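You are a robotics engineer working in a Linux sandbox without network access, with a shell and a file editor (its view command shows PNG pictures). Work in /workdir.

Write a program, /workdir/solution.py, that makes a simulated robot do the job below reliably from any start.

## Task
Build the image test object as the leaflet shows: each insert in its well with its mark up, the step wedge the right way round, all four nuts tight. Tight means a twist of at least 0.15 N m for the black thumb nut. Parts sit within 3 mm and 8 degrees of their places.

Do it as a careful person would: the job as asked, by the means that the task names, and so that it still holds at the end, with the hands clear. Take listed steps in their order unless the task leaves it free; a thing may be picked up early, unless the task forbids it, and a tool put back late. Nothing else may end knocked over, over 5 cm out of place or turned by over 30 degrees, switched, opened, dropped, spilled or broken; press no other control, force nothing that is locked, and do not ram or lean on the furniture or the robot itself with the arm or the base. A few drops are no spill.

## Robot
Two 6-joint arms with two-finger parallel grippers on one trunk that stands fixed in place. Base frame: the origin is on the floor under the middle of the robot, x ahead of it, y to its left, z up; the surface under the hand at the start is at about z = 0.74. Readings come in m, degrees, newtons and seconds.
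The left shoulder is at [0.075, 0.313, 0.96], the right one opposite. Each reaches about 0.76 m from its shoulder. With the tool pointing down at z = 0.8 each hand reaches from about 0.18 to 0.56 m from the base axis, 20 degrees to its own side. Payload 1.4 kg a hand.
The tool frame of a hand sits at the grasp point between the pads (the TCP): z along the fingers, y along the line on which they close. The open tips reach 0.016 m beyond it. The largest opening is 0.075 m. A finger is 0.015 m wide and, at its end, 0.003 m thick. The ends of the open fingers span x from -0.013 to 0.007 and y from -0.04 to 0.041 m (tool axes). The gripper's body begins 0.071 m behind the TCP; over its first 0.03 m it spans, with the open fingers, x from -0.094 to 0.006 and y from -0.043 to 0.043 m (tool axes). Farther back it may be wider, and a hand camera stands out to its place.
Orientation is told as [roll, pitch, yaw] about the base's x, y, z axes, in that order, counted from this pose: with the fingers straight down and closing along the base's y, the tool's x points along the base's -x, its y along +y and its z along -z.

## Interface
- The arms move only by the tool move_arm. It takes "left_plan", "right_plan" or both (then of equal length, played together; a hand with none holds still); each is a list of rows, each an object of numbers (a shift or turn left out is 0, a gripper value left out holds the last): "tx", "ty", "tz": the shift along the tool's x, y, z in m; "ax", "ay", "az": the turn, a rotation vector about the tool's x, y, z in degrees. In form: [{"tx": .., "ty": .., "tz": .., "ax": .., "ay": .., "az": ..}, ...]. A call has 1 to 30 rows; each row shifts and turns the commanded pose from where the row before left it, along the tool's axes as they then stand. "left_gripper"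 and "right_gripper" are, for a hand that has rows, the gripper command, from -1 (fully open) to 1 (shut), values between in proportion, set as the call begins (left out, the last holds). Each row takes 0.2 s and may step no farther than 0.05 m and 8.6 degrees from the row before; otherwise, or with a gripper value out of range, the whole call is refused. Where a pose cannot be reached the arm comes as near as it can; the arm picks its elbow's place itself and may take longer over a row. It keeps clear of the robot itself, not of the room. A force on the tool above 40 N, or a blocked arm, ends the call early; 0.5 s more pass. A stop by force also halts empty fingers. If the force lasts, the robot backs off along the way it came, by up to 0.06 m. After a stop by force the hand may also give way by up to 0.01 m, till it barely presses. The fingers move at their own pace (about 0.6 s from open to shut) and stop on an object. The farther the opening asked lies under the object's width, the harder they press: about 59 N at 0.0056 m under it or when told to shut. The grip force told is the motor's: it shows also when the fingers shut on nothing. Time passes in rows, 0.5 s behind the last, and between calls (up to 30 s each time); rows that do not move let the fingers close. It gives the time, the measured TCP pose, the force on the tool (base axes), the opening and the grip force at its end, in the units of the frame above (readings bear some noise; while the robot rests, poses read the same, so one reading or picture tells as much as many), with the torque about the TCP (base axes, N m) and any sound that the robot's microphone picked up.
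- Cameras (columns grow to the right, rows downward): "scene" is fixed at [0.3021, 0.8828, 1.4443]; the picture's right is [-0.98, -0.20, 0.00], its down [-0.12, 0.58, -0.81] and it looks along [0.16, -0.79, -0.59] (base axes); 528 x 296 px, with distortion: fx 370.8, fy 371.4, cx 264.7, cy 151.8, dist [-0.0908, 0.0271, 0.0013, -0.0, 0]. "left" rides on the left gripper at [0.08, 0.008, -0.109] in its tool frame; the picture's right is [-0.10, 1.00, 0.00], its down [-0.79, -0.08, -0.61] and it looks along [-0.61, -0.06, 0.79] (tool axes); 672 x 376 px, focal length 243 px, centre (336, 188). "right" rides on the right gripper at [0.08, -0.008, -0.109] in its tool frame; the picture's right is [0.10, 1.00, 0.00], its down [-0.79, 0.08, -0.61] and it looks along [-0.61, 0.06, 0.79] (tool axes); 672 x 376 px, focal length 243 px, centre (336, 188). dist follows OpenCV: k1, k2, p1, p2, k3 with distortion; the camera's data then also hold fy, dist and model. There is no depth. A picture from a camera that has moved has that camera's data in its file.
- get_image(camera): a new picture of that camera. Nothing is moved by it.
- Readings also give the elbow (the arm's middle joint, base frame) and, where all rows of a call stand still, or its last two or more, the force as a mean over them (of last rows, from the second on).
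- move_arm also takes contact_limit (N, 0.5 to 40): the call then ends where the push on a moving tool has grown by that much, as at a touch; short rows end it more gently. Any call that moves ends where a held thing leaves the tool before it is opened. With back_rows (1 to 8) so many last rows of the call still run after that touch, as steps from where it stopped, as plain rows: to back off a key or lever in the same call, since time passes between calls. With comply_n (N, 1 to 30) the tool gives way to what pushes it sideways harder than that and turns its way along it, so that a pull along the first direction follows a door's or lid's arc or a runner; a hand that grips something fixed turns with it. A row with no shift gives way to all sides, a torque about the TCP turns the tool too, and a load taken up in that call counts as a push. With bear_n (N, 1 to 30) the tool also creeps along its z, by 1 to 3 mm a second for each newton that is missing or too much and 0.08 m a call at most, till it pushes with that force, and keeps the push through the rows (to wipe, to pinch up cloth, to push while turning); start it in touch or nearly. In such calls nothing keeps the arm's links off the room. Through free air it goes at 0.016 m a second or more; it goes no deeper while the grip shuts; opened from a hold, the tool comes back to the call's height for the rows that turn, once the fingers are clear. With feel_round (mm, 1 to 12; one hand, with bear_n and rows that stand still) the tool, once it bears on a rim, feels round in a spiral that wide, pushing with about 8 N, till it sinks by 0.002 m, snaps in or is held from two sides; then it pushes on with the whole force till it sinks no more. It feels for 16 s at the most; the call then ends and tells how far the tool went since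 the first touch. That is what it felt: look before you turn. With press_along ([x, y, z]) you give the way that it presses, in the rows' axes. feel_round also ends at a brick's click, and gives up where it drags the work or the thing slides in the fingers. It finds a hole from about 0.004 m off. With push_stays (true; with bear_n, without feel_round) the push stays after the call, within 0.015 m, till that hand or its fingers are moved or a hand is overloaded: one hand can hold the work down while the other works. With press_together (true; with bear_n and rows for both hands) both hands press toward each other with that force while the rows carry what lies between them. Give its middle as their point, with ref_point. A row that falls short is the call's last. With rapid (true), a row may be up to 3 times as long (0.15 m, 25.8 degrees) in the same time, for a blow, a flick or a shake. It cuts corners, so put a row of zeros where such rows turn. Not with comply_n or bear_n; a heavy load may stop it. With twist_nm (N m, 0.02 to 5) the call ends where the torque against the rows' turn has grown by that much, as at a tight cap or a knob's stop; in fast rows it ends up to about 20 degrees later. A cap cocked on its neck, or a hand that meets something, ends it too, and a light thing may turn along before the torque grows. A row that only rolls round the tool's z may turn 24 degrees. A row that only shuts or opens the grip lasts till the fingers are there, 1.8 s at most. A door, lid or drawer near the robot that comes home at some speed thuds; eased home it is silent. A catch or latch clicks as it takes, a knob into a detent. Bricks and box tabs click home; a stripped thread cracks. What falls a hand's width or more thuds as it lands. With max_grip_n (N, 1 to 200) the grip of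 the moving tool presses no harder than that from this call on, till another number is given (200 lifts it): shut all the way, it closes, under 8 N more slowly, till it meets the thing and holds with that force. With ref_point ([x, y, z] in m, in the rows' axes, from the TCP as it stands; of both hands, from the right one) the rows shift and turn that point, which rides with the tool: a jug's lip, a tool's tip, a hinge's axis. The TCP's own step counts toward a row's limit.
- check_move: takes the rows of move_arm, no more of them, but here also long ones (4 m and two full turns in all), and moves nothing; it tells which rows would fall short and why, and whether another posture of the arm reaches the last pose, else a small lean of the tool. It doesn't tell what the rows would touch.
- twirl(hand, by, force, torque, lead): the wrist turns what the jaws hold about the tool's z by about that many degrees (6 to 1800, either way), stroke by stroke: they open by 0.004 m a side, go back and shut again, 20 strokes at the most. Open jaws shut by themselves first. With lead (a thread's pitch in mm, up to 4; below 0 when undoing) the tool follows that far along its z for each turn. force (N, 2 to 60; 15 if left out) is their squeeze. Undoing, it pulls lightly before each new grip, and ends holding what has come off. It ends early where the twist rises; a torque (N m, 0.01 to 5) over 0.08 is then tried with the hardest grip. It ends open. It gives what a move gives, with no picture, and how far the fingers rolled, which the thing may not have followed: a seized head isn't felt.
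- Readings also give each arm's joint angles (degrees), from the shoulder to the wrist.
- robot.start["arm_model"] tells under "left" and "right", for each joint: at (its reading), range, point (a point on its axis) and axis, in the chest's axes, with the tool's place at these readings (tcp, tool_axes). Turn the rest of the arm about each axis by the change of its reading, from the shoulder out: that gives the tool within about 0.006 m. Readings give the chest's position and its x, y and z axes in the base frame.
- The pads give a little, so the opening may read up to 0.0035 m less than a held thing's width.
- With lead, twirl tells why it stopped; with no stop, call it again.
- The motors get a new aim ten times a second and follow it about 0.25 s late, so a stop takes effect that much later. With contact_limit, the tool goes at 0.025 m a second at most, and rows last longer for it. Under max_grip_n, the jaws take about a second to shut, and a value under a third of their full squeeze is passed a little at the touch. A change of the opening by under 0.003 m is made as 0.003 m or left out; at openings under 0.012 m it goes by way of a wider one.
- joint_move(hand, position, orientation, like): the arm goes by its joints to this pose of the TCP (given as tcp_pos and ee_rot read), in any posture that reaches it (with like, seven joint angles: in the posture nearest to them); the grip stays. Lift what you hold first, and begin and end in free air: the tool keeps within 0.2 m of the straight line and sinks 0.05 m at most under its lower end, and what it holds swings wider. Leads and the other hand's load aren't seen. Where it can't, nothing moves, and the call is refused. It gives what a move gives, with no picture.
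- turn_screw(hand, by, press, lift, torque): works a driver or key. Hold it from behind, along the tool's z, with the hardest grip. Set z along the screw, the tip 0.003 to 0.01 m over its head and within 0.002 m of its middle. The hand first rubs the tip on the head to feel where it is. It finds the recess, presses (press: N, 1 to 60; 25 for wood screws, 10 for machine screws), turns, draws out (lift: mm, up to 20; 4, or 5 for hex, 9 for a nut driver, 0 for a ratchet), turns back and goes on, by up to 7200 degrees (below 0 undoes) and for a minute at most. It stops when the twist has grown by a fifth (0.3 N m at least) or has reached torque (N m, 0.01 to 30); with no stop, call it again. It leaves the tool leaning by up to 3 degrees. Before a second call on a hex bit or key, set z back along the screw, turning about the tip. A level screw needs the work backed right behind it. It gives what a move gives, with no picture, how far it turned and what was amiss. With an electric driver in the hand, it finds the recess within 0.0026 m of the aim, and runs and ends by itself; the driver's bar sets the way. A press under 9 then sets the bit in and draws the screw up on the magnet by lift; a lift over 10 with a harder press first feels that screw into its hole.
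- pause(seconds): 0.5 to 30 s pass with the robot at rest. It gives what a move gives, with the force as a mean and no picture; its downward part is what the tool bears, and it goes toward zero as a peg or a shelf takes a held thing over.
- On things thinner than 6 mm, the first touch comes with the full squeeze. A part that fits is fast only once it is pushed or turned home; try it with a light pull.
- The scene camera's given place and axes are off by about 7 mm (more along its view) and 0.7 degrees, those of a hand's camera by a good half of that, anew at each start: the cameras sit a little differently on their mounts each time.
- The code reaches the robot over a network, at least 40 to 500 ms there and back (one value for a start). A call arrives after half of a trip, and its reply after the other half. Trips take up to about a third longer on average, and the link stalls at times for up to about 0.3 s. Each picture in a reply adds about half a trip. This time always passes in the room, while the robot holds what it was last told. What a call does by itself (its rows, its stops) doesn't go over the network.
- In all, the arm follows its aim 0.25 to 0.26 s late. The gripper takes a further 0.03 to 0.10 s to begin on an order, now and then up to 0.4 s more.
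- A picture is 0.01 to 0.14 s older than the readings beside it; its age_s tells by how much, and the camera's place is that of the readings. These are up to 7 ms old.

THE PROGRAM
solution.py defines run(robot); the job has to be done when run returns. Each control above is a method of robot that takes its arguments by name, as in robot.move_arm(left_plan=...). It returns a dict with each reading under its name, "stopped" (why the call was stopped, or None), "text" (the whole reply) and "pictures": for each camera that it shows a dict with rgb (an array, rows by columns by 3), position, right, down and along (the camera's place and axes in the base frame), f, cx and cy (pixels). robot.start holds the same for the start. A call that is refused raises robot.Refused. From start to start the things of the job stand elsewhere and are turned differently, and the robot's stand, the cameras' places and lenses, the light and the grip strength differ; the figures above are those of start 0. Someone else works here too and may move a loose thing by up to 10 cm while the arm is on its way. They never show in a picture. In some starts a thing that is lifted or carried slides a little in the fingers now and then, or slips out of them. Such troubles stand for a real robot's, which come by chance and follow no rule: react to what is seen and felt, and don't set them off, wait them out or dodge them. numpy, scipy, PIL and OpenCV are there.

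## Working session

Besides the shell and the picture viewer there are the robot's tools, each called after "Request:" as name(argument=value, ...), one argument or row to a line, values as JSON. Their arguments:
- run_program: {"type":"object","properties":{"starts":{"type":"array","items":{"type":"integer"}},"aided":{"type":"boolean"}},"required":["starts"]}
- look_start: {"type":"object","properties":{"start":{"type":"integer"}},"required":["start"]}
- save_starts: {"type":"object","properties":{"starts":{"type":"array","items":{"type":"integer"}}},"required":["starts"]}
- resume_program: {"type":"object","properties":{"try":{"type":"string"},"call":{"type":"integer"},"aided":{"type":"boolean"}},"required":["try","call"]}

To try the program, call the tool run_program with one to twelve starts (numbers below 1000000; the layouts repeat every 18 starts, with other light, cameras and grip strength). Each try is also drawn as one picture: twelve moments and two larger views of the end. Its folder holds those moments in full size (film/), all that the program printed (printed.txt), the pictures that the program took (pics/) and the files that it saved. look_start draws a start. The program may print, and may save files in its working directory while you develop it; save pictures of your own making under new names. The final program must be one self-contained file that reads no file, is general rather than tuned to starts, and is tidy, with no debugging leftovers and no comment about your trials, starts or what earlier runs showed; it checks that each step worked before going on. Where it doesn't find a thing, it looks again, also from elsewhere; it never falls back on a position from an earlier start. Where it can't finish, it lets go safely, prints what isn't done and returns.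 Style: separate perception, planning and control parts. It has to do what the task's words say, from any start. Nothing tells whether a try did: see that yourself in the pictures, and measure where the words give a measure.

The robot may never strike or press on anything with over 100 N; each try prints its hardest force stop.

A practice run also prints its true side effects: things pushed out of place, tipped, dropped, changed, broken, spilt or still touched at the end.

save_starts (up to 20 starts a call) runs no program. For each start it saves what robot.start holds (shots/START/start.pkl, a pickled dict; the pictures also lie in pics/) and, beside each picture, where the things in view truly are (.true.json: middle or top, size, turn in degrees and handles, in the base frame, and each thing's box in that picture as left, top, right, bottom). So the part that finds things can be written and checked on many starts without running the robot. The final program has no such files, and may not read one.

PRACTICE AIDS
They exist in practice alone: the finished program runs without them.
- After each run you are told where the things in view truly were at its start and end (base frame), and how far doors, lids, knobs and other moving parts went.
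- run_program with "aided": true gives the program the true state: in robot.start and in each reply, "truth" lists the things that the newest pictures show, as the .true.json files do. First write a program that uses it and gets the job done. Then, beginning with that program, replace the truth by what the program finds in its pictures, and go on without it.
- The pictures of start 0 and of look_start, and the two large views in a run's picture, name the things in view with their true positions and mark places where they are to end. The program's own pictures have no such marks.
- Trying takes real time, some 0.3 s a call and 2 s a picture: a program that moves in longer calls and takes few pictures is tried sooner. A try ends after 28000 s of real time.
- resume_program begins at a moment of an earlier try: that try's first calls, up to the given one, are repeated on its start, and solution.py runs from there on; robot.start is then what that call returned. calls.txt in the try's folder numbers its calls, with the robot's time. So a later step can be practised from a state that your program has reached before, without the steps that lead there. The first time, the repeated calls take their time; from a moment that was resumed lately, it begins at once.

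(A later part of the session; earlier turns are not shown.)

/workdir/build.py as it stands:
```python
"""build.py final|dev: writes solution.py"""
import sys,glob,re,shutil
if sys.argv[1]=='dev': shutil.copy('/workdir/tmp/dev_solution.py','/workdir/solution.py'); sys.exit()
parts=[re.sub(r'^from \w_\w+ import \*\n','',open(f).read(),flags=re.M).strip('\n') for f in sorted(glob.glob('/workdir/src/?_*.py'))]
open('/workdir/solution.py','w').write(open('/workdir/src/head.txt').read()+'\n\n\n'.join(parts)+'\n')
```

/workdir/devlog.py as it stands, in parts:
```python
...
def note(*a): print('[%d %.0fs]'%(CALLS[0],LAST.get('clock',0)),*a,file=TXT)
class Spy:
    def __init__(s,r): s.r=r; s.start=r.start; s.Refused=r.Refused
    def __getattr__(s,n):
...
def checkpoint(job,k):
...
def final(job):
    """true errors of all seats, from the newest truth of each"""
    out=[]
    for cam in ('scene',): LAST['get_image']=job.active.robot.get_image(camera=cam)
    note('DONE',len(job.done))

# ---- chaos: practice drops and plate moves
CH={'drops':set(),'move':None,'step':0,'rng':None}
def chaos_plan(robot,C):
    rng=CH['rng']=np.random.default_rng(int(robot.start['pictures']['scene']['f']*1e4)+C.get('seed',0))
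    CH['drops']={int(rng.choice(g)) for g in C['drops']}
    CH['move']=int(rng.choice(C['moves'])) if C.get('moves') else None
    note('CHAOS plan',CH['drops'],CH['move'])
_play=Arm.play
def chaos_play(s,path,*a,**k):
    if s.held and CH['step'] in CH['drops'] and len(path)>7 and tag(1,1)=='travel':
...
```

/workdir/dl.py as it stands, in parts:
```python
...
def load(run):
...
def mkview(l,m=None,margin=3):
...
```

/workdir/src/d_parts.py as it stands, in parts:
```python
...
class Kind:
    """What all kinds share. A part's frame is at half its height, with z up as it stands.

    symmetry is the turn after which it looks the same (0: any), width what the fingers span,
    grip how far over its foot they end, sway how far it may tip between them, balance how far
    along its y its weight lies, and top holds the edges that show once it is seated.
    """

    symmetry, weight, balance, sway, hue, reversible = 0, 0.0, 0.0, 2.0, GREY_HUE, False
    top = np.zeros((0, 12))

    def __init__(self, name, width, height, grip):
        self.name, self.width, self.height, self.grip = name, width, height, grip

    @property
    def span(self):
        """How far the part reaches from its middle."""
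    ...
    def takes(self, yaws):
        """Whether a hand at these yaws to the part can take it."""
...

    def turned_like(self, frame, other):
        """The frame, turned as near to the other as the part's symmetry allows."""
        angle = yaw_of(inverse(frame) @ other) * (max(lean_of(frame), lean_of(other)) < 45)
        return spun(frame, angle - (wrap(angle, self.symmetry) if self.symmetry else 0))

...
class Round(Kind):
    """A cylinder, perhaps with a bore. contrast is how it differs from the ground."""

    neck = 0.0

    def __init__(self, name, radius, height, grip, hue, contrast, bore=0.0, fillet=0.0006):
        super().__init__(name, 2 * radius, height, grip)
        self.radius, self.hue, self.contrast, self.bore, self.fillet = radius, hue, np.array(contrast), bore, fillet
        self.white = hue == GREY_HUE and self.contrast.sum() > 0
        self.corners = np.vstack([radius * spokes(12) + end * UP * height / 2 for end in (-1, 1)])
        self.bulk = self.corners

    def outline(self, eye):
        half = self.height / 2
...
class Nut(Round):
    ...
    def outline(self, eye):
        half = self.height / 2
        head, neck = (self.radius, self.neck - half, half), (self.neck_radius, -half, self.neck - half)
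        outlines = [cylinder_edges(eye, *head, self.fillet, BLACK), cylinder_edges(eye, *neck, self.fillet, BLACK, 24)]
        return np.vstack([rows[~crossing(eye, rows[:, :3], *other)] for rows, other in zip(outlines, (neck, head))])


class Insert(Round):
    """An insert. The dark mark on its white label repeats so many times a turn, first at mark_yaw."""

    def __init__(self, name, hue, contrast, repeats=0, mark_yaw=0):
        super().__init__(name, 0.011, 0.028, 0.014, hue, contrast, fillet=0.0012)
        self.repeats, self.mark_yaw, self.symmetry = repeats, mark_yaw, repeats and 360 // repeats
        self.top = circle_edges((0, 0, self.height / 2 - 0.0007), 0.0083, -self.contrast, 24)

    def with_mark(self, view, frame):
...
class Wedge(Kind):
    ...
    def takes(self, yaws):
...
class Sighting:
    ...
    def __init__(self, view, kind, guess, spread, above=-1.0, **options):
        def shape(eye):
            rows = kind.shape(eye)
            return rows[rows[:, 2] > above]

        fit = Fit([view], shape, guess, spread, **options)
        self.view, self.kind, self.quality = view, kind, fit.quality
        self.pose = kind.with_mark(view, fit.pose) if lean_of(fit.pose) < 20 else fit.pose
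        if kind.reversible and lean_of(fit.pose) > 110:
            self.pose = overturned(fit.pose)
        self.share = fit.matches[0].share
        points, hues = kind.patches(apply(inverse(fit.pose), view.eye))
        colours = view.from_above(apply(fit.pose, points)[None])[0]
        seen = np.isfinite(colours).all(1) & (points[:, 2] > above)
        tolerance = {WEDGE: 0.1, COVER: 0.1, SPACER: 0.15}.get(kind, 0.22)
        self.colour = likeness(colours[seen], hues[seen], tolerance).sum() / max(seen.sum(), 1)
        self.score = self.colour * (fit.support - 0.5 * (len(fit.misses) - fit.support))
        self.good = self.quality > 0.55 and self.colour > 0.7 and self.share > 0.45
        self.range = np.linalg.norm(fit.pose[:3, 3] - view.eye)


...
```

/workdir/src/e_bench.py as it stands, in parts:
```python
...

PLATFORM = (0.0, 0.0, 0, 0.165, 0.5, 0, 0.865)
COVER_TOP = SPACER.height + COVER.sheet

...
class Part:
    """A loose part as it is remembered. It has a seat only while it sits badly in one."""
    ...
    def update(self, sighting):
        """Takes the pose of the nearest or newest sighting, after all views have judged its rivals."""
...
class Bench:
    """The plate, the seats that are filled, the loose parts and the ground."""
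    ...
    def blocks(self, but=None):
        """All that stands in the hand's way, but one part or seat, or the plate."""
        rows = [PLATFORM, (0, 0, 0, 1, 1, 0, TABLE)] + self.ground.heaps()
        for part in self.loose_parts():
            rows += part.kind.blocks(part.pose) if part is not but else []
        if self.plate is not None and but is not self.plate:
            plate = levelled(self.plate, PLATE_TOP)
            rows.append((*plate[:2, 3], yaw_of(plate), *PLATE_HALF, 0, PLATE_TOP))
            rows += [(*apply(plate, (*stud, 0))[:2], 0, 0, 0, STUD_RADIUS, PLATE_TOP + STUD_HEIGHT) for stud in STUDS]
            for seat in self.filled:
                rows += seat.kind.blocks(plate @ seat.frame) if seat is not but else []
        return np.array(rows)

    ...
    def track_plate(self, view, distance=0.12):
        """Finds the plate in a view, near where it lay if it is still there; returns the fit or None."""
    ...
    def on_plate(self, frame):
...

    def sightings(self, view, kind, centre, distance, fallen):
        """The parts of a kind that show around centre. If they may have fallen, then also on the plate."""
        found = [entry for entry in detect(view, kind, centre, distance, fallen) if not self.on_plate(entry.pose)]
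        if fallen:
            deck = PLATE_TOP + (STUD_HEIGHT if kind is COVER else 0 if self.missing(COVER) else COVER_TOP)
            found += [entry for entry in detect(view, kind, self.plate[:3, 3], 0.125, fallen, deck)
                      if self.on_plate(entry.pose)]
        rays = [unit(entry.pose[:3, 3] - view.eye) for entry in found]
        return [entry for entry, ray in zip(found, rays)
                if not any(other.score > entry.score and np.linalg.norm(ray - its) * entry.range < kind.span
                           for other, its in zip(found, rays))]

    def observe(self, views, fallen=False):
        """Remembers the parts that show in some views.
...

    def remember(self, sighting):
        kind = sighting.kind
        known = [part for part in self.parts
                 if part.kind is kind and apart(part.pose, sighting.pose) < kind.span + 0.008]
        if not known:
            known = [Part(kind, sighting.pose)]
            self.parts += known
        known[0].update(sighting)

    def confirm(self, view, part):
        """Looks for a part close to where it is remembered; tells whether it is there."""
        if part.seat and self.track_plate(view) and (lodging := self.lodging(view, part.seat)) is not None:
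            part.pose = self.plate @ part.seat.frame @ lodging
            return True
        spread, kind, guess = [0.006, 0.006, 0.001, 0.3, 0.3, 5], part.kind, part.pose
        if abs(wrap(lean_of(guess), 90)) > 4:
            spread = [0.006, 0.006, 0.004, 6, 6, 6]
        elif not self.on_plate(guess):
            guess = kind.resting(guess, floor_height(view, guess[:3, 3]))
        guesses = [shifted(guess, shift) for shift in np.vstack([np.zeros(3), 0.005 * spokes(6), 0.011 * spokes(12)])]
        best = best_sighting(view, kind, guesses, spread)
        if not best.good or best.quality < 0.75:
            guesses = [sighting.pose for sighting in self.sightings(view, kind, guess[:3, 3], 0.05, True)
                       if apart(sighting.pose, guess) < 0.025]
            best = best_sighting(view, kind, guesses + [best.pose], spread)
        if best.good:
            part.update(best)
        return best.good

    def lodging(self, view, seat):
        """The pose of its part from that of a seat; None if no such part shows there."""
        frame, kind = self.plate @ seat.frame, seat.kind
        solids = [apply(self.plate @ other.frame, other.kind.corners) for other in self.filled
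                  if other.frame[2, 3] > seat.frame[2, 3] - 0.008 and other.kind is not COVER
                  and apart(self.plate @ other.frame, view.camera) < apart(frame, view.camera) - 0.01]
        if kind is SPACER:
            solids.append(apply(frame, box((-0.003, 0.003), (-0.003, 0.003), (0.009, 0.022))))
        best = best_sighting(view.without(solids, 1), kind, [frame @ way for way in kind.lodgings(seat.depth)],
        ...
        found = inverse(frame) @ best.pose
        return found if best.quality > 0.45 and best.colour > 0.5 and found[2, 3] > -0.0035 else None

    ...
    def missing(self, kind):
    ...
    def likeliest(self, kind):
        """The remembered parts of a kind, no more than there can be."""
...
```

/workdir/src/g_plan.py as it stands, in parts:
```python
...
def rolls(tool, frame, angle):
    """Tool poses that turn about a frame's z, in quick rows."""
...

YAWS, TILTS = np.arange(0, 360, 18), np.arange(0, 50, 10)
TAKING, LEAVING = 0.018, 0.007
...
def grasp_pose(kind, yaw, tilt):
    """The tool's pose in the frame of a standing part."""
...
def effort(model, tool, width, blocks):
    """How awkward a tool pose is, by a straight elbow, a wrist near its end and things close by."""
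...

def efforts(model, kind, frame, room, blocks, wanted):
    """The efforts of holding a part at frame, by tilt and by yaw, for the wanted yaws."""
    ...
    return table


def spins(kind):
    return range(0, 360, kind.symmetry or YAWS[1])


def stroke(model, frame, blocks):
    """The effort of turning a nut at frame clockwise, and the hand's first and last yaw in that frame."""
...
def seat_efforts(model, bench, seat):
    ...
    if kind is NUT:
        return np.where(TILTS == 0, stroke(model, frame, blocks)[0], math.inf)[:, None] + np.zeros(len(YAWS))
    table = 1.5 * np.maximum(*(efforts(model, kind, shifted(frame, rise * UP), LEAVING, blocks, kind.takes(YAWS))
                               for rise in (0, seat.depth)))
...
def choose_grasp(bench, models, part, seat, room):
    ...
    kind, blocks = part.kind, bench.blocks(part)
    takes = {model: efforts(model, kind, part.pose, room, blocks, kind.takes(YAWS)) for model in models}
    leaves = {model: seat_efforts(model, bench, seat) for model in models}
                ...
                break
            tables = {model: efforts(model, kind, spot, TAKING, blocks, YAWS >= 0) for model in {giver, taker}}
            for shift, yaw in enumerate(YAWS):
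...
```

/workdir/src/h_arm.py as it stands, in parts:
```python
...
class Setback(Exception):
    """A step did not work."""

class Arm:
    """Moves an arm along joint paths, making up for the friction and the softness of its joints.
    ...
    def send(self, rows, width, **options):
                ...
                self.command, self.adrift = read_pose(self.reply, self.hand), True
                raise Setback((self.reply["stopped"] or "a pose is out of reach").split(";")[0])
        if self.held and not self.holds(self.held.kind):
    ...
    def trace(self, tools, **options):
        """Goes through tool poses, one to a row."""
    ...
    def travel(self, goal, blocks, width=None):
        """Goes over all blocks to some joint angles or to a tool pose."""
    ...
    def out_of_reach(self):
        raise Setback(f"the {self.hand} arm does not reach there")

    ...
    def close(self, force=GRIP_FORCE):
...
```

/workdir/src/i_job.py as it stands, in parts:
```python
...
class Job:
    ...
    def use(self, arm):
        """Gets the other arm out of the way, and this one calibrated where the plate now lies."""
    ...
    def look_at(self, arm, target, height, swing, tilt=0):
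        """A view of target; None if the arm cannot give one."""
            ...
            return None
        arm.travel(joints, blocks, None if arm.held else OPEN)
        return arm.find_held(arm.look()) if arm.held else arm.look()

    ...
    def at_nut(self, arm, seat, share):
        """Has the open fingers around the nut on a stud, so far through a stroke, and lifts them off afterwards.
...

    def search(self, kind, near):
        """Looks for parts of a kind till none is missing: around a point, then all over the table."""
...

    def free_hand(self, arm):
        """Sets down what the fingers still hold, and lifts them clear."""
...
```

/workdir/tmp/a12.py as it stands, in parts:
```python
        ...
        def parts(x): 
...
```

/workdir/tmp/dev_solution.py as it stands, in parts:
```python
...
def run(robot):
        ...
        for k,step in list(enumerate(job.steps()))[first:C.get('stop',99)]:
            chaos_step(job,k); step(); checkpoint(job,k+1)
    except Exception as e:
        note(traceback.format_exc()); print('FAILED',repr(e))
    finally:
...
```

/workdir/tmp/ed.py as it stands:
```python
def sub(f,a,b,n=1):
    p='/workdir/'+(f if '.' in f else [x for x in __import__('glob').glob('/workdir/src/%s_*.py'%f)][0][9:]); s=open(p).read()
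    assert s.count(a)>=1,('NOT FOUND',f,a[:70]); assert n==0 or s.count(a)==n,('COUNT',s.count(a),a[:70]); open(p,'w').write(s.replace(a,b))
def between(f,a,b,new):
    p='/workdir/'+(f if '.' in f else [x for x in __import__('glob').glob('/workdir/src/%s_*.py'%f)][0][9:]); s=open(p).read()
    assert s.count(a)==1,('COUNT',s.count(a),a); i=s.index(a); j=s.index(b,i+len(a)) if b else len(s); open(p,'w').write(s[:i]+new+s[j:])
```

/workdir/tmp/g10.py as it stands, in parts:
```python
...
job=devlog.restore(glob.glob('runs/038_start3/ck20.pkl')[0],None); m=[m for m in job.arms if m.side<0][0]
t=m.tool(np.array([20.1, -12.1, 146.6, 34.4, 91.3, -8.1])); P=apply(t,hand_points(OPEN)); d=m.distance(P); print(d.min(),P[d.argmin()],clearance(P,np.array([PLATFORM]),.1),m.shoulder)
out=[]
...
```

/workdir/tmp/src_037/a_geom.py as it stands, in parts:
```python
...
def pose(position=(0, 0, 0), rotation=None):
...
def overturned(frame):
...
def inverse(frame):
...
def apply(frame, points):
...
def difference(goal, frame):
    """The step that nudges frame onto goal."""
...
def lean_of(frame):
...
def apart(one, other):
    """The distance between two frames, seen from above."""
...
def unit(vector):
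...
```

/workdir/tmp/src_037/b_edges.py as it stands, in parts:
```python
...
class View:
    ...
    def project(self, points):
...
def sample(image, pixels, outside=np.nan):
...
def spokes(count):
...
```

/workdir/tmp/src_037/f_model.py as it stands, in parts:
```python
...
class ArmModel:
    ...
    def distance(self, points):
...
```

```bash
cd /workdir && ./r g6 038; ./sl 038_start16 468 522 130 | grep -E "grasp|held|CONTACT|screw|THREAD|plate" | sed 's/find_plate<approach//; s/move trace<press<//; s/err.*//' ; ./sl 038_start0 386 402 100 | grep -v move
```

```text
0380/ +-3.6/2 +-1.6/0 +-3.3/2 +-1.3/1
0381/ +-2.9/2 +-2.1/2 X-1.8/2 X-2.0/0 X-2.2/2 +-2.0/2 +1.0/1
03816 +1.1/2 X5.6/1 X4.5/0 X4.3/0 X4.1/1 +0.4/2 X1.6/2 +-3.6/3 +-0.9/2
0382/ +-1.8/1 X1.7/2 +-2.0/2 X-0.9/2 +-2.8/1 +0.7/2
0383/ +-0.9/1 +1.5/0 X-2.5/2 X3.8/0 X3.4/1 +2.8/1 +0.1/1
0384/ +-0.5/0 +-1.7/1 +-2.1/1
[468] grasp 0 nut [55.7 -28. 75.2] ('R', 0, False)
[475] held q0.69 c1.00 s0.52 d [-1.3 -0.1 -6.7 0. 2.4 -0.]
[475] plate  n148 q0.76 d[-0. 0.4 -0.8 -0. 0.5 -0.1] 
[477] CONTACT nut 5.6 off [0.7 0.2]
[478] screw 12 miss [-2.7 -1.7 1.1 -0.3 0.5 0.2] w21.7 z808.9
[479] move slide<screw<put 4 miss [-1. -0.4 -1.6 0. 0.3 0.] w21.7 z819.3
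[479] THREADED False
[482] held q0.80 c1.00 s0.53 d [-0.2 0.1 2.2 0. 2.3 -0.]
[482] plate  n151 q0.78 d[0.4 -0.2 0. -0.1 -0.3 -0.] 
[484] CONTACT nut 4.5 off [0.4 0.1]
[485] screw 20 miss [-0.6 1.5 0.9 0.4 0.3 0.1] w21.7 z810.1
[486] screw 12 miss [-3.1 -1.7 1.3 -0.4 0.6 -0.1] w21.7 z810.5
[487] move slide<screw<put 4 miss [-0.8 -1.1 -1.1 -0.1 0.2 -0.] w21.7 z821.5
[487] THREADED False
[490] held q0.94 c1.00 s0.53 d [-0.4 -0.1 0.4 -0. 0.7 -0.]
[490] plate  n145 q0.75 d[-0.2 -0.4 0.1 0.1 0.1 -0.1] 
[492] CONTACT nut 4.3 off [0.1 -0.1]
[493] screw 20 miss [-0.8 1.4 0.8 -0. 0.3 0.2] w21.7 z810.0
[494] screw 12 miss [-4.3 -1. 1. -0.3 0.7 0.7] w21.7 z810.2
[495] move slide<screw<put 4 miss [-1.1 -1.4 -2.4 -0. 0.4 -0.1] w21.7 z819.8
[495] THREADED False
[498] held q0.96 c0.99 s0.53 d [-0.3 0.1 0.4 -0. 0.4 -0.]
[498] plate  n142 q0.74 d[-0.4 0.6 0. 0. 0.1 0.1] 
[500] CONTACT nut 4.1 off [-0.4 -0.8]
[501] screw 20 miss [-0.8 -0.2 0.6 0.2 0.2 0.1] w21.7 z809.7
[502] screw 12 miss [-4.5 -0.4 1. -0.1 1. 0.4] w21.7 z810.3
[503] move slide<screw<put 4 miss [0.3 -0.5 -1. 0.1 0.1 0.1] w21.7 z821.3
[503] THREADED False
[508] grasp 0 nut [38.5 -12.7 74.9] ('R', 0, False)
[514] held q0.74 c0.99 s0.53 d [0.3 -0. 0. 0.1 -0.7 0.]
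[514] plate  n147 q0.73 d[0.8 -0.4 -0.1 -0.1 0. 0.] 
[516] CONTACT nut 0.4 off [-1.3 1.6]
[517] screw 12 miss [-1.2 2.3 -0.6 0.4 0. 0.4] w21.7 z810.5
[518] move slide<screw<put 4 miss [-1.4 -1.3 -9.8 -0.5 0.4 0.1] w21.7 z812.8
[519] move slide<screw<put 2 miss [-0.8 -1.9 0.4 -0.3 0.4 -0.1] w21.7 z810.9
[519] THREADED True
[386] plate inspect<recover n239 q0.69 d[-2.3 -1.4 -0.9 -0.7 -1.3 -0.4] err[-11. 17.9 -0.1 -0.4 -0.1
[386] height None q0.19 c0.99 s1.00 true 
[386] searched nut [(array([64.3, -27. , 75.3]), 0, np.float64(2.2)), (array([59.1, -27.1, 75.3]), 0
[388] plate find_plate<approach n182 q0.79 d[2.8 -0.2 0.4 0.6 0. -0.1] err[-8.2 17.7 0.3 0.1 -0.1 0.
[390] close w1.0 0.0
[394] plate inspect<tighten n183 q0.80 d[-0.7 1.3 0. -0.2 -0.1 0.1] err[-8.8 18.9 0.4 -0. -0.2 0.9]
[394] height None q0.21 c0.97 s1.00 true 
[396] plate inspect<tighten n97 q0.69 d[-0.2 0.3 0.6 0.4 1.3 0.3] err[-9. 19.2 0.9 0.4 1.1 1.2]
[396] height None q0.16 c0.99 s1.00 true 
[398] plate inspect<tighten n239 q0.69 d[-1.8 -1.7 -1.5 -0.9 -1.2 -0.4] err[-10.8 17.5 -0.5 -0.5 -0.
[398] height None q0.18 c1.00 s1.00 true 
[398] PRINT Trying again: the nut is not home in its seat.
[401] plate inspect<recover n244 q0.70 d[0.4 0.3 -0. 0.1 -0.2 -0.] err[-10.4 17.8 -0.5 -0.4 -0.3 0.8
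[401] height None q0.24 c1.00 s1.00 true 
```

```bash
cd /workdir/tmp && cat > e22.py <<'E'
from ed import *
sub('d','''    def turned_like(self, frame, other):''','''    def wrong_way_up(self, view, frame):
        """Whether a view belies a pose that fits the part's outline."""
        return False

    def turned_like(self, frame, other):''')
sub('d','''zip(outlines, (neck, head))])
''','''zip(outlines, (neck, head))])

    def wrong_way_up(self, view, frame):
        """Seen at a slant, the dark bore shows either in the head's upper face or a neck's height above it."""
        slant = math.degrees(math.acos(unit(view.eye - frame[:3, 3])[2]))
        face = apply(frame, UP * self.neck / 2) + UP * (self.height - self.neck) / 2
        bores = face + np.vstack([0.001 * spokes(8), 0.0022 * spokes(8)]) + np.outer((0, self.neck), UP)[:, None]
        low, high = np.log(sample(view.image, view.project(bores), 0).sum(2) + 1e-3).mean(1)
        neck_up = high - low < 0.01 * (slant - 10)
        return slant > 15 and abs(frame[2, 2]) > 0.95 and neck_up == (frame[2, 2] > 0)
''')
sub('d','self.good = self.quality > 0.55 and self.colour > 0.7 and self.share > 0.45','self.good = (self.quality > 0.55 and self.colour > 0.7 and self.share > 0.45\n                     and not kind.wrong_way_up(view, fit.pose))')
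sub('d','''    neck = 0.0

    def __init__''','''    def __init__''')
sub('d','symmetry, weight, balance, sway, hue, reversible = 0, 0.0, 0.0, 2.0, GREY_HUE, False','symmetry, weight, balance, neck, sway, hue, reversible = 0, 0.0, 0.0, 0.0, 2.0, GREY_HUE, False')
sub('e','''PLATFORM = (0.0, 0.0, 0, 0.165, 0.5, 0, 0.865)
''','''TRUNK = np.array([(0, 0, 0, 0.165, 0.5, 0, 0.865)] + [(0.075, y, 0, 0, 0, 0.07, 1.05) for y in (0.313, -0.313)])
''')
sub('e','rows = [PLATFORM, (0,','rows = [*TRUNK, (0,')
sub('g','np.array([PLATFORM])','TRUNK')
sub('e','''                      if self.on_plate(entry.pose)]''','''                      if self.on_plate(entry.pose) and not (kind is NUT and self.on_stud(entry.pose))]''')
sub('e','''    def sightings(self, view''','''    def on_stud(self, frame):
        return np.linalg.norm(apply(inverse(self.plate), frame[:3, 3])[:2] - STUDS, axis=1).min() < 0.01

    def sightings(self, view''')
between('e','    def remember(self','    def confirm','''    def remember(self, sighting):
        """Adds a sighting to what is known. Only a close look overrules how a well-known part lies."""
        kind = sighting.kind
        part = next((part for part in self.parts
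                     if part.kind is kind and apart(part.pose, sighting.pose) < kind.span + 0.008), None)
        if part is None:
            part = Part(kind, sighting.pose)
            self.parts.append(part)
        if part.evidence < 1 or abs(part.pose[:3, 2] @ sighting.pose[:3, 2]) > 0.9:
            part.update(sighting)

''')
sub('e','''            guesses = [sighting.pose for sighting in self.sightings(view, kind, guess[:3, 3], 0.05, True)
                       if apart(sighting.pose, guess) < 0.025]
''','''            guesses = [other.pose for other in self.sightings(view, kind, guess[:3, 3], 0.05, True)
                       if apart(other.pose, guess) < 0.025 and other.score > 1.25 * best.score * best.good]
''')
sub('e','''        return found if best.quality > 0.45 and best.colour > 0.5 and found[2, 3] > -0.0035 else None''','''        return found if best.quality > 0.45 and best.colour > 0.5 and found[2, 3] > -0.0035 - kind.neck else None''')
sub('e','abs(part.pose[:3, 2] @ sighting.pose[:3, 2]) > 0.9','abs(lean_of(part.pose) - lean_of(sighting.pose)) < 25')
# negative tilts
sub('g','np.arange(0, 360, 18), np.arange(0, 50, 10)','np.arange(0, 360, 18), np.arange(-40, 50, 10)')
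between('g','def efforts(model','def spins','''def efforts(model, kind, frame, room, blocks, least_tilt, yaws):
    """The efforts of holding a part at frame, by tilt and by yaw. Fingers that point backward are a last resort."""
    table = np.full((len(TILTS), len(YAWS)), math.inf)
    for row, column in np.argwhere(np.outer(TILTS >= least_tilt, yaws)):
        table[row, column] = effort(model, frame @ grasp_pose(kind, YAWS[column], TILTS[row]), kind.width + room, blocks)
    return table + ((TILTS / 28) ** 2 + 5 * (TILTS < 0))[:, None]


''')
sub('g','LEAVING, blocks, kind.takes(YAWS))','LEAVING, blocks, 0, kind.takes(YAWS))')
sub('g','room, blocks, kind.takes(YAWS)) for model','room, blocks, TILTS[0], kind.takes(YAWS)) for model')
sub('g','''            tables = {model: efforts(model, kind, spot, TAKING, blocks, YAWS >= 0) for model in {giver, taker}}''','''            tables = {model: efforts(model, kind, spot, TAKING, blocks, min(0, hands[0][1]), YAWS >= 0)
                      for model in {giver, taker}}''')
# out of reach
sub('h','''class Arm:''','''class OutOfReach(Setback):
    """An arm cannot take a pose."""


class Arm:''')
sub('h','''                raise Setback((self.reply["stopped"] or "a pose is out of reach").split(";")[0])''','''                raise Setback((self.reply["stopped"] or self.out_of_reach()).split(";")[0])''')
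sub('h','raise Setback(f"the {self.hand} arm does not reach there")','raise OutOfReach(f"the {self.hand} arm does not reach there")')
sub('i','''        arm.travel(joints, blocks, None if arm.held else OPEN)
''','''        with contextlib.suppress(OutOfReach):
            arm.travel(joints, blocks, None if arm.held else OPEN)
''')
between('i','    def search(self','    def free_hand','''    def close_ups(self, point):
        arm = min(self.arms.values(), key=lambda arm: arm.model.distance(point))
        return [(arm, point * (1, 1, 0) + UP * TABLE, 0.19, swing) for swing in (0, 60, -60)]

    def search(self, kind, near):
        """Looks for parts of a kind till none is missing: around a point, then all over the table,
        and more closely at whatever it has only glimpsed."""
        bench, examined = self.bench, []
        stops = self.close_ups(near) + [
            (self.arms[model], np.array([x, model.side * y, TABLE]), height - 0.03, swing + 20)
            for model in sorted(self.arms, key=lambda model: model.distance(near)) for x, y, height, swing in SURVEY]
        while stops and len(bench.likeliest(kind)) < bench.missing(kind):
            arm, *stop = stops.pop(0)
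            view = self.look_at(self.use(arm), *stop)
            if view:
                bench.track_plate(view)
                bench.observe([view], fallen=True)
            for part in bench.parts:
                if part.kind is kind and view in part.views and part not in examined + bench.likeliest(kind):
                    examined.append(part)
                    stops[:0] = self.close_ups(part.pose[:3, 3])[:2]

''')
E
python3 e22.py; cd ..; cat > tmp/g11.py <<'E'
from dl import *
import multiprocessing as mp, re
cv2.setNumThreads(1)
# replay all confirms of runs: report posture changes and failures
def work(run):
    D=load(run); out=[]; L={l['call']:l for l in D['log']}; g=None
    for line in open(glob.glob('runs/%s/dev.txt'%run)[0]):
        m=re.match(r'\[(\d+) \d+s\] grasp (\d+) (.*?) \[(.*?)\]',line)
        if m: g=m
        m=re.match(r'\[(\d+) \d+s\]  confirm .* (True|False) d',line)
        if m and int(g[2]) in (0,1,2,3,180) and int(m[1]) in L:
            l=L[int(m[1])]; k=next(k for k in KINDS if k.name==g[3])
            if not isinstance(k,Round): continue
            b=Bench(); b.plate=l['plate']; b.filled=[b.seats[i] for i in l['filled']]; f=pose(np.array(g[4].split(),float)/100); f=overturned(f) if g[2]=='180' else f
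            p=Part(k,f,1.); ok=b.confirm(mkview(l),p)
            out.append(0 if ok==(m[2]=='True') and abs(lean_of(p.pose)-lean_of(f))<4 and abs(p.pose[2,3]-f[2,3])<.005 else (run,m[1],k.name,g[2],m[2],bool(ok),round(lean_of(p.pose)),(p.pose-f)[:3,3]*1e3))
    return out
runs=[d.split('/')[3] for d in sorted(glob.glob('/workdir/runs/%s_*/log.pkl'%sys.argv[1]))]
with mp.Pool(2) as p: R=sum(p.map(work,runs,1),[])
print(len(R))
for r in R:
    if r: print(*r)
E
./r g11 03[678]
```

```text
401
036_start10 581 nut 0 True True 0 [  4.53 -17.44 -15.34]
036_start10 600 nut 0 True True 0 [ -1.37  -0.79 -15.15]
037_start14 106 blue insert 0 True True 0 [-6.62 -3.72  5.47]
037_start14 312 nut 3 True True 0 [  0.33 -10.91  -9.36]
037_start14 446 nut 3 True True 0 [ 6.08 -0.1  -5.8 ]
037_start16 85 blue insert 0 True True 0 [ -6.46 -12.93   5.77]
037_start16 87 blue insert 1 True True 0 [ 4.91  2.02 -5.37]
038_start1 355 nut 0 True True 180 [2.39 1.61 2.64]
038_start4 656 nut 0 True True 180 [ 0.96 -0.14  1.97]
```

```bash
cd /workdir && cat > tmp/g12.py <<'E'
import re,glob,numpy as np
for f in sorted(glob.glob('/workdir/runs/%s*/dev.txt'%sys.argv[1])):
    first=False; o=[]
    for l in open(f):
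        m=re.match(r'\[(\d+) \d+s\] grasp (\d+) (\w+)',l)
        if m: k=m[3]; first=True
        m=re.match(r'\[(\d+) \d+s\]  held q(\S+) .* d \[(.*?)\]',l)
        if m and first:
            first=False; d=np.array(m[3].split(),float)
            if np.linalg.norm(d[:3])>3.5 or float(m[2])<.5: o.append('%s %s q%s %s'%(m[1],k,m[2],d[[0,2,4]].tolist()))
    if o: print(f[14:17]+f[23:25],'; '.join(o))
E
./r g12 03[03678]
```

```text
0301/ 223 step q0.35 [0.0, 0.0, 0.0]
0302/ 155 yellow q0.95 [-4.2, 1.5, -0.6]; 209 step q0.83 [4.5, 2.4, 8.4]
0303/ 688 nut q0.41 [0.0, 0.0, 0.0]; 753 nut q0.41 [0.0, 0.0, 0.0]; 817 nut q0.41 [0.0, 0.0, 0.0]; 881 nut q0.41 [0.0, 0.0, 0.0]; 945 nut q0.40 [0.0, 0.0, 0.0]; 1201 nut q0.44 [0.0, 0.0, 0.0]
0304/ 678 nut q0.39 [0.0, 0.0, 0.0]; 742 nut q0.46 [0.0, 0.0, 0.0]; 806 nut q0.39 [0.0, 0.0, 0.0]; 871 nut q0.37 [0.0, 0.0, 0.0]; 1063 nut q0.45 [0.0, 0.0, 0.0]; 1127 nut q0.35 [0.0, 0.0, 0.0]
03324 288 cover q0.84 [-0.3, 4.0, -0.1]
0368/ 284 cover q0.78 [-0.0, 3.5, -0.3]
03715 404 nut q0.60 [0.4, -3.5, -1.0]
03717 423 nut q0.84 [0.4, -4.1, -0.6]
0379/ 360 nut q0.71 [-0.6, -6.1, -0.6]
0380/ 273 green q0.79 [-3.1, -3.2, -0.6]
03816 85 blue q0.76 [1.6, 3.5, 1.4]; 475 nut q0.69 [-1.3, -6.7, 2.4]
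0382/ 515 nut q0.79 [-0.4, -3.5, 0.1]
0384/ 360 yellow q0.32 [0.0, 0.0, 0.0]
```

```bash
cd /workdir && cat tmp/x3.py; tail -12 runs/035_start23/dev.txt | cut -c1-160; tail -12 runs/034_start23/dev.txt | cut -c1-160; grep "CHECKPOINT 21" runs/038_start{0,2,16}/dev.txt
```

```text
b=job.bench; seat=b.seats[15]; arm=job.active; H=arm.hand
def tr(what):
    out=[]
    for cam in ('scene',H):
        T=robot.get_image(camera=cam)['truth']; c=(b.plate@seat.frame)[:3,3]
        out+=['%s %.1f z%.2f'%(t['name'][:5],t['yaw'],t['centre'][2]*1e3) for t in T if 'pink' in t['name'] or 'nut' in t['name'] and np.linalg.norm(t['centre']-c)<.04]
    note('EXP',what,out)
def tool(yaw,rise=0.): return b.plate@seat.frame@pose(rise*UP)@grasp_pose(NUT,yaw,0)
_,first,last=stroke(arm.model,b.plate@seat.frame,b.blocks()); mid=(first+last)/2
for force,angles in ((25,(2.4,)*5),(59,(1,1.5,2,2.4,2.4,2.4,3,3)),(59,(-1,-1.5,-2,-2.4,-2.4,-3,-3,-3,-3,-3))):
    job.approach(arm,lambda:tool(mid,.028),.04); tr('before'); arm.slide(tool(mid,.024),tool(mid),free=True); arm.close(force); frame=b.plate@seat.frame
    for a in angles:
        t0=arm.tool; goal=rolls(t0,frame,-a)[-1]; arm.trace([goal]*2,relax=False)
        qc=arm.model.chain.solve(arm.command,arm.joints); J=arm.model.chain.jacobian(arm.joints)[1]; r=arm.reply
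        tau=np.degrees(J[:3].T@r[H+'_contact_force'])+J[3:].T@r[H+'_wrist_torque']
        note('EXP',force,a,'went %.1f'%difference(t0,arm.tool)[5],'lag %.1f'%difference(arm.tool,goal)[5],'dq',(qc-arm.joints)[3:],'tau',tau[3:]*100,'Mz',r[H+'_wrist_torque'][2],'w',arm.width,r[H+'_gripper_force'])
    arm.release(.04); arm.slide(shifted(arm.tool,.04*UP)); tr('after')
[598 1212s]   move trace<press<put 8 miss [-0.3 -1.2 -8.8 -0.3  0.  -0.1] w22.6 z815.8
[598 1212s]   CONTACT red plug -10.8 off [-0.3 -1.2]
[599 1213s]   move slide<sink<put 2 miss [ 0.5  1.1  3.9  0.2 -0.3  0.1] w22.6 z813.5
[599 1213s]   SUNK True [ 0.2 -0.1 -0.1]
[600 1214s]   move release<let_go<fill 1 miss [-0.4 -0.3  0.2 -0.1  0.1  0. ] w22.6 z813.7
[602 1217s]   move slide<let_go<fill 4 miss [-0.6 -1.2 -3.4 -0.4  0.2 -0. ] w30.7 z836.5
[603 1217s]  plate inspect<finish n214 q0.74 d[-0.1  0.1 -0.3 -0.1  0.1  0.1] err[ 3.  -5.6 -0.5 -0.5  0.1 -0.3]
[603 1217s]  height -0.4  q0.77 c0.97 s1.00 true [-0.8  1.2  0.   0. ]
[603 1217s] CHECKPOINT 21 call 603 cpu 9
[604 1218s]   move release<free_hand<withdraw 1 miss [-0.2 -0.7 -0.1 -0.1  0.1 -0. ] w30.7 z836.4
[606 1220s]   move release<free_hand<withdraw 1 miss [-0.2  0.3  0.  -0.   0.  -0. ] w40.6 z967.2
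[609 1225s] DONE 20
       ~~~~~~~~~~^^^^^^^^^^^^^^^^^^^^^^^^^^^^^^
  File "/workdir/devlog.py", line 31, in new
    b=before(s,*a,**k) if before else None
      ~~~~~~^^^^^^^^^^
TypeError: contact() takes 4 positional arguments but 5 were given

[307 609s]   move travel<set_down<free_hand 10 miss [-0.7 -0.4  0.3 -0.1 -0.1  0.1] w22.3 z774.8
[308 611s]   move slide<set_down<free_hand 5 miss [ 3.9  1.7  5.1  0.3 -0.8  0. ] w22.3 z761.6
[309 612s]   move release<let_go<set_down 1 miss [ 0.1 -0.3  0.3 -0.1 -0.  -0. ] w22.3 z761.9
[311 615s]   move slide<let_go<set_down 4 miss [-1.6 -0.6 -1.5 -0.1  0.2  0.1] w31.3 z788.8
[312 616s]   move release<free_hand<withdraw 1 miss [ 0.5 -0.4  0.2  0.  -0.1 -0.1] w23.2 z970.2
[316 624s] DONE 15
runs/038_start0/dev.txt:[722 1523s] CHECKPOINT 21 call 722 cpu 91
runs/038_start2/dev.txt:[744 1648s] CHECKPOINT 21 call 744 cpu 97
runs/038_start16/dev.txt:[789 1638s] CHECKPOINT 21 call 789 cpu 131
```

```bash
cd /workdir/tmp && cat > e23.py <<'E'
from ed import *
sub('devlog.py',"int(robot.start['pictures']['scene']['f']*1e4)","int(robot.start['pictures']['scene']['rgb'].sum())")
sub('devlog.py','''    note('DONE',len(job.done))
''','''    note('DONE',len(job.done))
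def probe(job):
    for seat in job.bench.seats[15:19]:
        frame,blocks=job.bench.plate@seat.frame,job.bench.blocks()
        arm=job.use(job.arms[min(job.arms,key=lambda m:stroke(m,frame,blocks)[0])])
        with job.at_nut(arm,seat,.5) as (_,frame,_):
            arm.close(200); t0=arm.tool; out=[]
            for a in (1,2,3,4,5,6,8,10,13,16):
                arm.trace([rolls(t0,frame,a)[-1]]*2,relax=False); out.append('%.1f:%.2f'%(difference(arm.tool,t0)[5],-arm.reply[arm.hand+'_wrist_torque'][2]))
            note('PROBE',*out)
''')
sub('tmp/dev_solution.py','''checkpoint(job,k+1)
''','''checkpoint(job,k+1)
        if C.get('probe'): probe(job)
''')
E
python3 e23.py; cd ..; echo '{"probe":1,"seed":1,"drops":[[1,2,3,4,5,6,7,8,9],[11,12,13,14,15,15,15],[16,17],[18,19],[20]],"moves":[6,9,11,13,15,16,18,20]}' > tmp/cfg.json; python3 build.py dev
```

```text
(no output)
```

Request:
run_program(
  starts=[5,6,7,8,10,15],
  aided=true,
)

```text
start 5: the program ran to its end; ended at 2540 s after 718 calls; force stops 0; side effects: none; picture: runs/039_start5/film.png
truly, at the start (base frame, m): pink insert plate middle [0.462, -0.017, 0.766], turned 108.0 degrees; blue fibre insert middle [0.545, 0.24, 0.758], turned -90.0 degrees; yellow speck insert middle [0.649, 0.306, 0.758], turned -90.0 degrees; green mass insert middle [0.597, 0.174, 0.758], turned -90.0 degrees; green mass insert middle [0.649, 0.24, 0.758], turned -90.0 degrees; blue fibre insert middle [0.597, 0.306, 0.758], turned -90.0 degrees; yellow speck insert middle [0.545, 0.174, 0.758], turned -90.0 degrees; yellow speck insert middle [0.597, 0.24, 0.758], turned -90.0 degrees; green mass insert middle [0.545, 0.306, 0.758], turned -90.0 degrees; blue fibre insert middle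 [0.649, 0.174, 0.758], turned -90.0 degrees; step wedge middle [0.441, 0.204, 0.758], turned 0.0 degrees; clear cover plate middle [0.545, -0.226, 0.753], turned 0.0 degrees; red contrast plug middle [0.282, -0.229, 0.751], turned 0.0 degrees; white spacer middle [0.493, 0.306, 0.753], turned -90.0 degrees; white spacer middle [0.493, 0.24, 0.753], turned -90.0 degrees; white spacer middle [0.493, 0.174, 0.753], turned -90.0 degrees
truly, at the end (base frame, m): pink insert plate middle [0.34, 0.0, 0.766], turned 110.0 degrees; blue fibre insert middle [0.324, -0.064, 0.764], turned 112.0 degrees; yellow speck insert middle [0.333, 0.021, 0.764], turned -174.0 degrees; green mass insert middle [0.597, 0.174, 0.758], turned -90.0 degrees; green mass insert middle [0.649, 0.24, 0.758], turned -90.0 degrees; blue fibre insert middle [0.369, 0.034, 0.764], turned -70.0 degrees; yellow speck insert middle [0.311, -0.028, 0.764], turned -175.0 degrees; yellow speck insert middle [0.404, 0.103, 0.751], turned 28.0 degrees; green mass insert middle [0.545, 0.306, 0.758], turned -90.0 degrees; blue fibre insert middle [0.346, -0.015, 0.764], turned -66.0 degrees; step wedge middle [0.441, 0.204, 0.758], turned 0.0 degrees; clear cover plate middle [0.545, -0.226, 0.753], turned 0.0 degrees; red contrast plug middle [0.282, -0.229, 0.751], turned 0.0 degrees; white spacer middle [0.493, 0.306, 0.753], turned -90.0 degrees; white spacer middle [0.493, 0.24, 0.753], turned -90.0 degrees; white spacer middle [0.493, 0.174, 0.753], turned -90.0 degrees
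FAILED Setback('the yellow insert could not be put in')

start 6: the program ran to its end; ended at 2476 s after 719 calls; force stops 0; side effects: none; picture: runs/039_start6/film.png
truly, at the start (base frame, m): pink insert plate middle [0.504, 0.044, 0.766], turned -93.0 degrees; blue fibre insert middle [0.551, 0.277, 0.758], turned -91.0 degrees; yellow speck insert middle [0.656, 0.34, 0.758], turned -91.0 degrees; green mass insert middle [0.601, 0.21, 0.758], turned -91.0 degrees; green mass insert middle [0.655, 0.274, 0.758], turned -91.0 degrees; blue fibre insert middle [0.604, 0.342, 0.758], turned -91.0 degrees; yellow speck insert middle [0.549, 0.211, 0.758], turned -91.0 degrees; yellow speck insert middle [0.603, 0.276, 0.758], turned -91.0 degrees; green mass insert middle [0.552, 0.343, 0.758], turned -91.0 degrees; blue fibre insert middle [0.653, 0.208, 0.758], turned -91.0 degrees; step wedge middle [0.446, 0.243, 0.758], turned -1.0 degrees; clear cover plate middle [0.561, -0.168, 0.753], turned -1.0 degrees; red contrast plug middle [0.33, -0.184, 0.751], turned 27.0 degrees; white spacer middle [0.501, 0.344, 0.753], turned -91.0 degrees; white spacer middle [0.499, 0.278, 0.753], turned -91.0 degrees; white spacer middle [0.497, 0.212, 0.753], turned -91.0 degrees
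truly, at the end (base frame, m): pink insert plate middle [0.333, -0.024, 0.766], turned -93.0 degrees; blue fibre insert middle [0.374, 0.028, 0.764], turned -93.0 degrees; yellow speck insert middle [0.298, 0.031, 0.764], turned -165.0 degrees; green mass insert middle [0.369, -0.048, 0.764], turned 177.0 degrees; green mass insert middle [0.336, 0.029, 0.764], turned -130.0 degrees; blue fibre insert middle [0.293, -0.044, 0.764], turned 85.0 degrees; yellow speck insert middle [0.371, -0.01, 0.764], turned -93.0 degrees; yellow speck insert middle [0.331, -0.046, 0.764], turned -165.0 degrees; green mass insert middle [0.391, 0.184, 0.751], turned 49.0 degrees; blue fibre insert middle [0.334, -0.008, 0.764], turned -91.0 degrees; step wedge middle [0.446, 0.243, 0.758], turned -1.0 degrees; clear cover plate middle [0.561, -0.168, 0.753], turned -1.0 degrees; red contrast plug middle [0.33, -0.184, 0.751], turned 27.0 degrees; white spacer middle [0.501, 0.344, 0.753], turned -91.0 degrees; white spacer middle [0.499, 0.278, 0.753], turned -91.0 degrees; white spacer middle [0.497, 0.212, 0.753], turned -91.0 degrees
FAILED Setback('the green insert could not be put in')

start 7: the program ran to its end; ended at 2433 s after 782 calls; force stops 0; side effects: none; picture: runs/039_start7/film.png
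truly, at the start (base frame, m): pink insert plate middle [0.478, -0.064, 0.766], turned -81.0 degrees; blue fibre insert middle [0.545, 0.19, 0.758], turned -90.0 degrees; yellow speck insert middle [0.649, 0.256, 0.758], turned -90.0 degrees; green mass insert middle [0.597, 0.124, 0.758], turned -90.0 degrees; green mass insert middle [0.649, 0.19, 0.758], turned -90.0 degrees; blue fibre insert middle [0.597, 0.256, 0.758], turned -90.0 degrees; yellow speck insert middle [0.545, 0.124, 0.758], turned -90.0 degrees; yellow speck insert middle [0.597, 0.19, 0.758], turned -90.0 degrees; green mass insert middle [0.545, 0.256, 0.758], turned -90.0 degrees; blue fibre insert middle [0.649, 0.124, 0.758], turned -90.0 degrees; step wedge middle [0.441, 0.154, 0.758], turned 0.0 degrees; clear cover plate middle [0.545, -0.276, 0.753], turned 0.0 degrees; red contrast plug middle [0.319, -0.384, 0.751], turned 58.0 degrees; white spacer middle [0.493, 0.256, 0.753], turned -90.0 degrees; white spacer middle [0.493, 0.19, 0.753], turned -90.0 degrees; white spacer middle [0.493, 0.124, 0.753], turned -90.0 degrees
truly, at the end (base frame, m): pink insert plate middle [0.323, 0.043, 0.766], turned -89.0 degrees; green mass insert middle [0.565, 0.257, 0.755], turned -91.0 degrees; clear cover plate middle [0.545, -0.276, 0.753], turned 0.0 degrees; red contrast plug middle [0.319, -0.384, 0.751], turned 58.0 degrees; black thumb nut middle [0.597, -0.384, 0.751], turned -90.0 degrees; black thumb nut middle [0.545, -0.384, 0.751], turned -90.0 degrees; black thumb nut middle [0.493, -0.384, 0.751], turned -90.0 degrees; pink patient top middle [0.557, -0.553, 0.784], its own corners (two of the hem, then the upper outer ends) [[0.566, -0.647, 0.744], [0.538, -0.543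, 0.742], [0.686, -0.634, 0.752], [0.498, -0.622, 0.741]], the middle of its top edge [0.59, -0.443, 0.744], 12% lying open; cover tray middle [0.545, -0.31, 0.746], turned -90.0 degrees; sponge middle [0.59, 0.67, 0.82]; insert tray middle [0.545, 0.19, 0.746], turned -90.0 degrees
FAILED Setback('the green insert could not be put in')

start 8: the program ran to its end; ended at 1828 s after 598 calls; force stops 0; side effects: none; picture: runs/039_start8/film.png
truly, at the start (base frame, m): pink insert plate middle [0.457, -0.084, 0.766], turned -162.0 degrees; blue fibre insert middle [0.547, 0.166, 0.758], turned -86.0 degrees; yellow speck insert middle [0.646, 0.239, 0.758], turned -86.0 degrees; green mass insert middle [0.604, 0.104, 0.758], turned -86.0 degrees; green mass insert middle [0.651, 0.174, 0.758], turned -86.0 degrees; blue fibre insert middle [0.594, 0.236, 0.758], turned -86.0 degrees; yellow speck insert middle [0.552, 0.1, 0.758], turned -86.0 degrees; yellow speck insert middle [0.599, 0.17, 0.758], turned -86.0 degrees; green mass insert middle [0.542, 0.232, 0.758], turned -86.0 degrees; blue fibre insert middle [0.655, 0.108, 0.758], turned -86.0 degrees; step wedge middle [0.446, 0.123, 0.758], turned 4.0 degrees; clear cover plate middle [0.545, -0.276, 0.753], turned 0.0 degrees; red contrast plug middle [0.304, -0.333, 0.751], turned -118.0 degrees; white spacer middle [0.49, 0.228, 0.753], turned -86.0 degrees; white spacer middle [0.495, 0.162, 0.753], turned -86.0 degrees; white spacer middle [0.5, 0.096, 0.753], turned -86.0 degrees
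truly, at the end (base frame, m): pink insert plate middle [0.326, -0.019, 0.766], turned -93.0 degrees; blue fibre insert middle [0.365, 0.034, 0.764], turned -93.0 degrees; yellow speck insert middle [0.29, 0.036, 0.764], turned -164.0 degrees; green mass insert middle [0.441, 0.009, 0.754], turned 150.0 degrees; green mass insert middle [0.329, 0.034, 0.764], turned -124.0 degrees; blue fibre insert middle [0.286, -0.039, 0.764], turned -91.0 degrees; yellow speck insert middle [0.364, -0.004, 0.764], turned 51.0 degrees; yellow speck insert middle [0.324, -0.041, 0.764], turned -165.0 degrees; green mass insert middle [0.363, -0.043, 0.764], turned -70.0 degrees; blue fibre insert middle [0.327, -0.004, 0.764], turned -92.0 degrees; step wedge middle [0.446, 0.123, 0.758], turned 4.0 degrees; clear cover plate middle [0.545, -0.276, 0.753], turned 0.0 degrees; red contrast plug middle [0.304, -0.333, 0.751], turned -118.0 degrees; white spacer middle [0.49, 0.228, 0.753], turned -86.0 degrees; white spacer middle [0.495, 0.162, 0.753], turned -86.0 degrees; white spacer middle [0.438, 0.224, 0.753], turned -86.0 degrees
FAILED Setback('the green insert could not be put in')

start 10: the program ran to its end; ended at 189 s after 99 calls; force stops 0; side effects: ip fibre is still touched; picture: runs/039_start10/film.png
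truly, at the start (base frame, m): pink insert plate middle [0.45, -0.059, 0.766], turned 86.0 degrees; blue fibre insert middle [0.545, 0.19, 0.758], turned -90.0 degrees; yellow speck insert middle [0.649, 0.256, 0.758], turned -90.0 degrees; green mass insert middle [0.597, 0.124, 0.758], turned -90.0 degrees; green mass insert middle [0.649, 0.19, 0.758], turned -90.0 degrees; blue fibre insert middle [0.597, 0.256, 0.758], turned -90.0 degrees; yellow speck insert middle [0.545, 0.124, 0.758], turned -90.0 degrees; yellow speck insert middle [0.597, 0.19, 0.758], turned -90.0 degrees; green mass insert middle [0.545, 0.256, 0.758], turned -90.0 degrees; blue fibre insert middle [0.649, 0.124, 0.758], turned -90.0 degrees; step wedge middle [0.441, 0.154, 0.758], turned 0.0 degrees; clear cover plate middle [0.55, -0.277, 0.753], turned 3.0 degrees; red contrast plug middle [0.323, -0.352, 0.751], turned -147.0 degrees; white spacer middle [0.493, 0.256, 0.753], turned -90.0 degrees; white spacer middle [0.493, 0.19, 0.753], turned -90.0 degrees; white spacer middle [0.493, 0.124, 0.753], turned -90.0 degrees
truly, at the end (base frame, m): pink insert plate middle [0.326, -0.015, 0.766], turned 95.0 degrees; blue fibre insert middle [0.479, -0.015, 0.751], turned 0.0 degrees; yellow speck insert middle [0.649, 0.256, 0.758], turned -90.0 degrees; green mass insert middle [0.597, 0.124, 0.758], turned -90.0 degrees; green mass insert middle [0.649, 0.19, 0.758], turned -90.0 degrees; blue fibre insert middle [0.597, 0.256, 0.758], turned -90.0 degrees; yellow speck insert middle [0.545, 0.124, 0.758], turned -90.0 degrees; yellow speck insert middle [0.597, 0.19, 0.758], turned -90.0 degrees; green mass insert middle [0.545, 0.256, 0.758], turned -90.0 degrees;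 blue fibre insert middle [0.345, 0.433, 0.949], turned -80.0 degrees; step wedge middle [0.441, 0.154, 0.758], turned 0.0 degrees; clear cover plate middle [0.55, -0.277, 0.753], turned 3.0 degrees; red contrast plug middle [0.323, -0.352, 0.751], turned -147.0 degrees; black thumb nut middle [0.66, -0.378, 0.751], turned -87.0 degrees; black thumb nut middle [0.608, -0.382, 0.751], turned -87.0 degrees; black thumb nut middle [0.556, -0.385, 0.751], turned -87.0 degrees
FAILED Setback('the blue insert could not be put in')

start 15: the program ran to its end; ended at 2196 s after 641 calls; force stops 0; side effects: none; picture: runs/039_start15/film.png
truly, at the start (base frame, m): pink insert plate middle [0.494, -0.076, 0.766], turned -93.0 degrees; blue fibre insert middle [0.545, 0.19, 0.758], turned -90.0 degrees; yellow speck insert middle [0.649, 0.256, 0.758], turned -90.0 degrees; green mass insert middle [0.597, 0.124, 0.758], turned -90.0 degrees; green mass insert middle [0.649, 0.19, 0.758], turned -90.0 degrees; blue fibre insert middle [0.597, 0.256, 0.758], turned -90.0 degrees; yellow speck insert middle [0.545, 0.124, 0.758], turned -90.0 degrees; yellow speck insert middle [0.597, 0.19, 0.758], turned -90.0 degrees; green mass insert middle [0.545, 0.256, 0.758], turned -90.0 degrees; blue fibre insert middle [0.649, 0.124, 0.758], turned -90.0 degrees; step wedge middle [0.441, 0.154, 0.758], turned 0.0 degrees; clear cover plate middle [0.545, -0.281, 0.753], turned -3.0 degrees; red contrast plug middle [0.307, -0.36, 0.751], turned -179.0 degrees; white spacer middle [0.493, 0.256, 0.753], turned -90.0 degrees; white spacer middle [0.493, 0.19, 0.753], turned -90.0 degrees; white spacer middle [0.493, 0.124, 0.753], turned -90.0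 degrees
truly, at the end (base frame, m): pink insert plate middle [0.33, -0.002, 0.766], turned -82.0 degrees; blue fibre insert middle [0.359, 0.057, 0.764], turned -81.0 degrees; yellow speck insert middle [0.607, 0.161, 0.755], turned 167.0 degrees; green mass insert middle [0.597, 0.124, 0.758], turned -90.0 degrees; green mass insert middle [0.649, 0.19, 0.758], turned -90.0 degrees; blue fibre insert middle [0.294, -0.029, 0.764], turned 94.0 degrees; yellow speck insert middle [0.364, 0.019, 0.764], turned -154.0 degrees; yellow speck insert middle [0.332, -0.024, 0.764], turned -156.0 degrees; green mass insert middle [0.545, 0.256, 0.758], turned -90.0 degrees; blue fibre insert middle [0.328, 0.013, 0.764], turned -80.0 degrees; step wedge middle [0.441, 0.154, 0.758], turned 0.0 degrees; clear cover plate middle [0.545, -0.281, 0.753], turned -3.0 degrees; red contrast plug middle [0.307, -0.36, 0.751], turned -179.0 degrees; white spacer middle [0.493, 0.256, 0.753], turned -90.0 degrees; white spacer middle [0.493, 0.19, 0.753], turned -90.0 degrees; white spacer middle [0.493, 0.124, 0.753], turned -90.0 degrees
FAILED Setback('the yellow insert could not be put in')
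```

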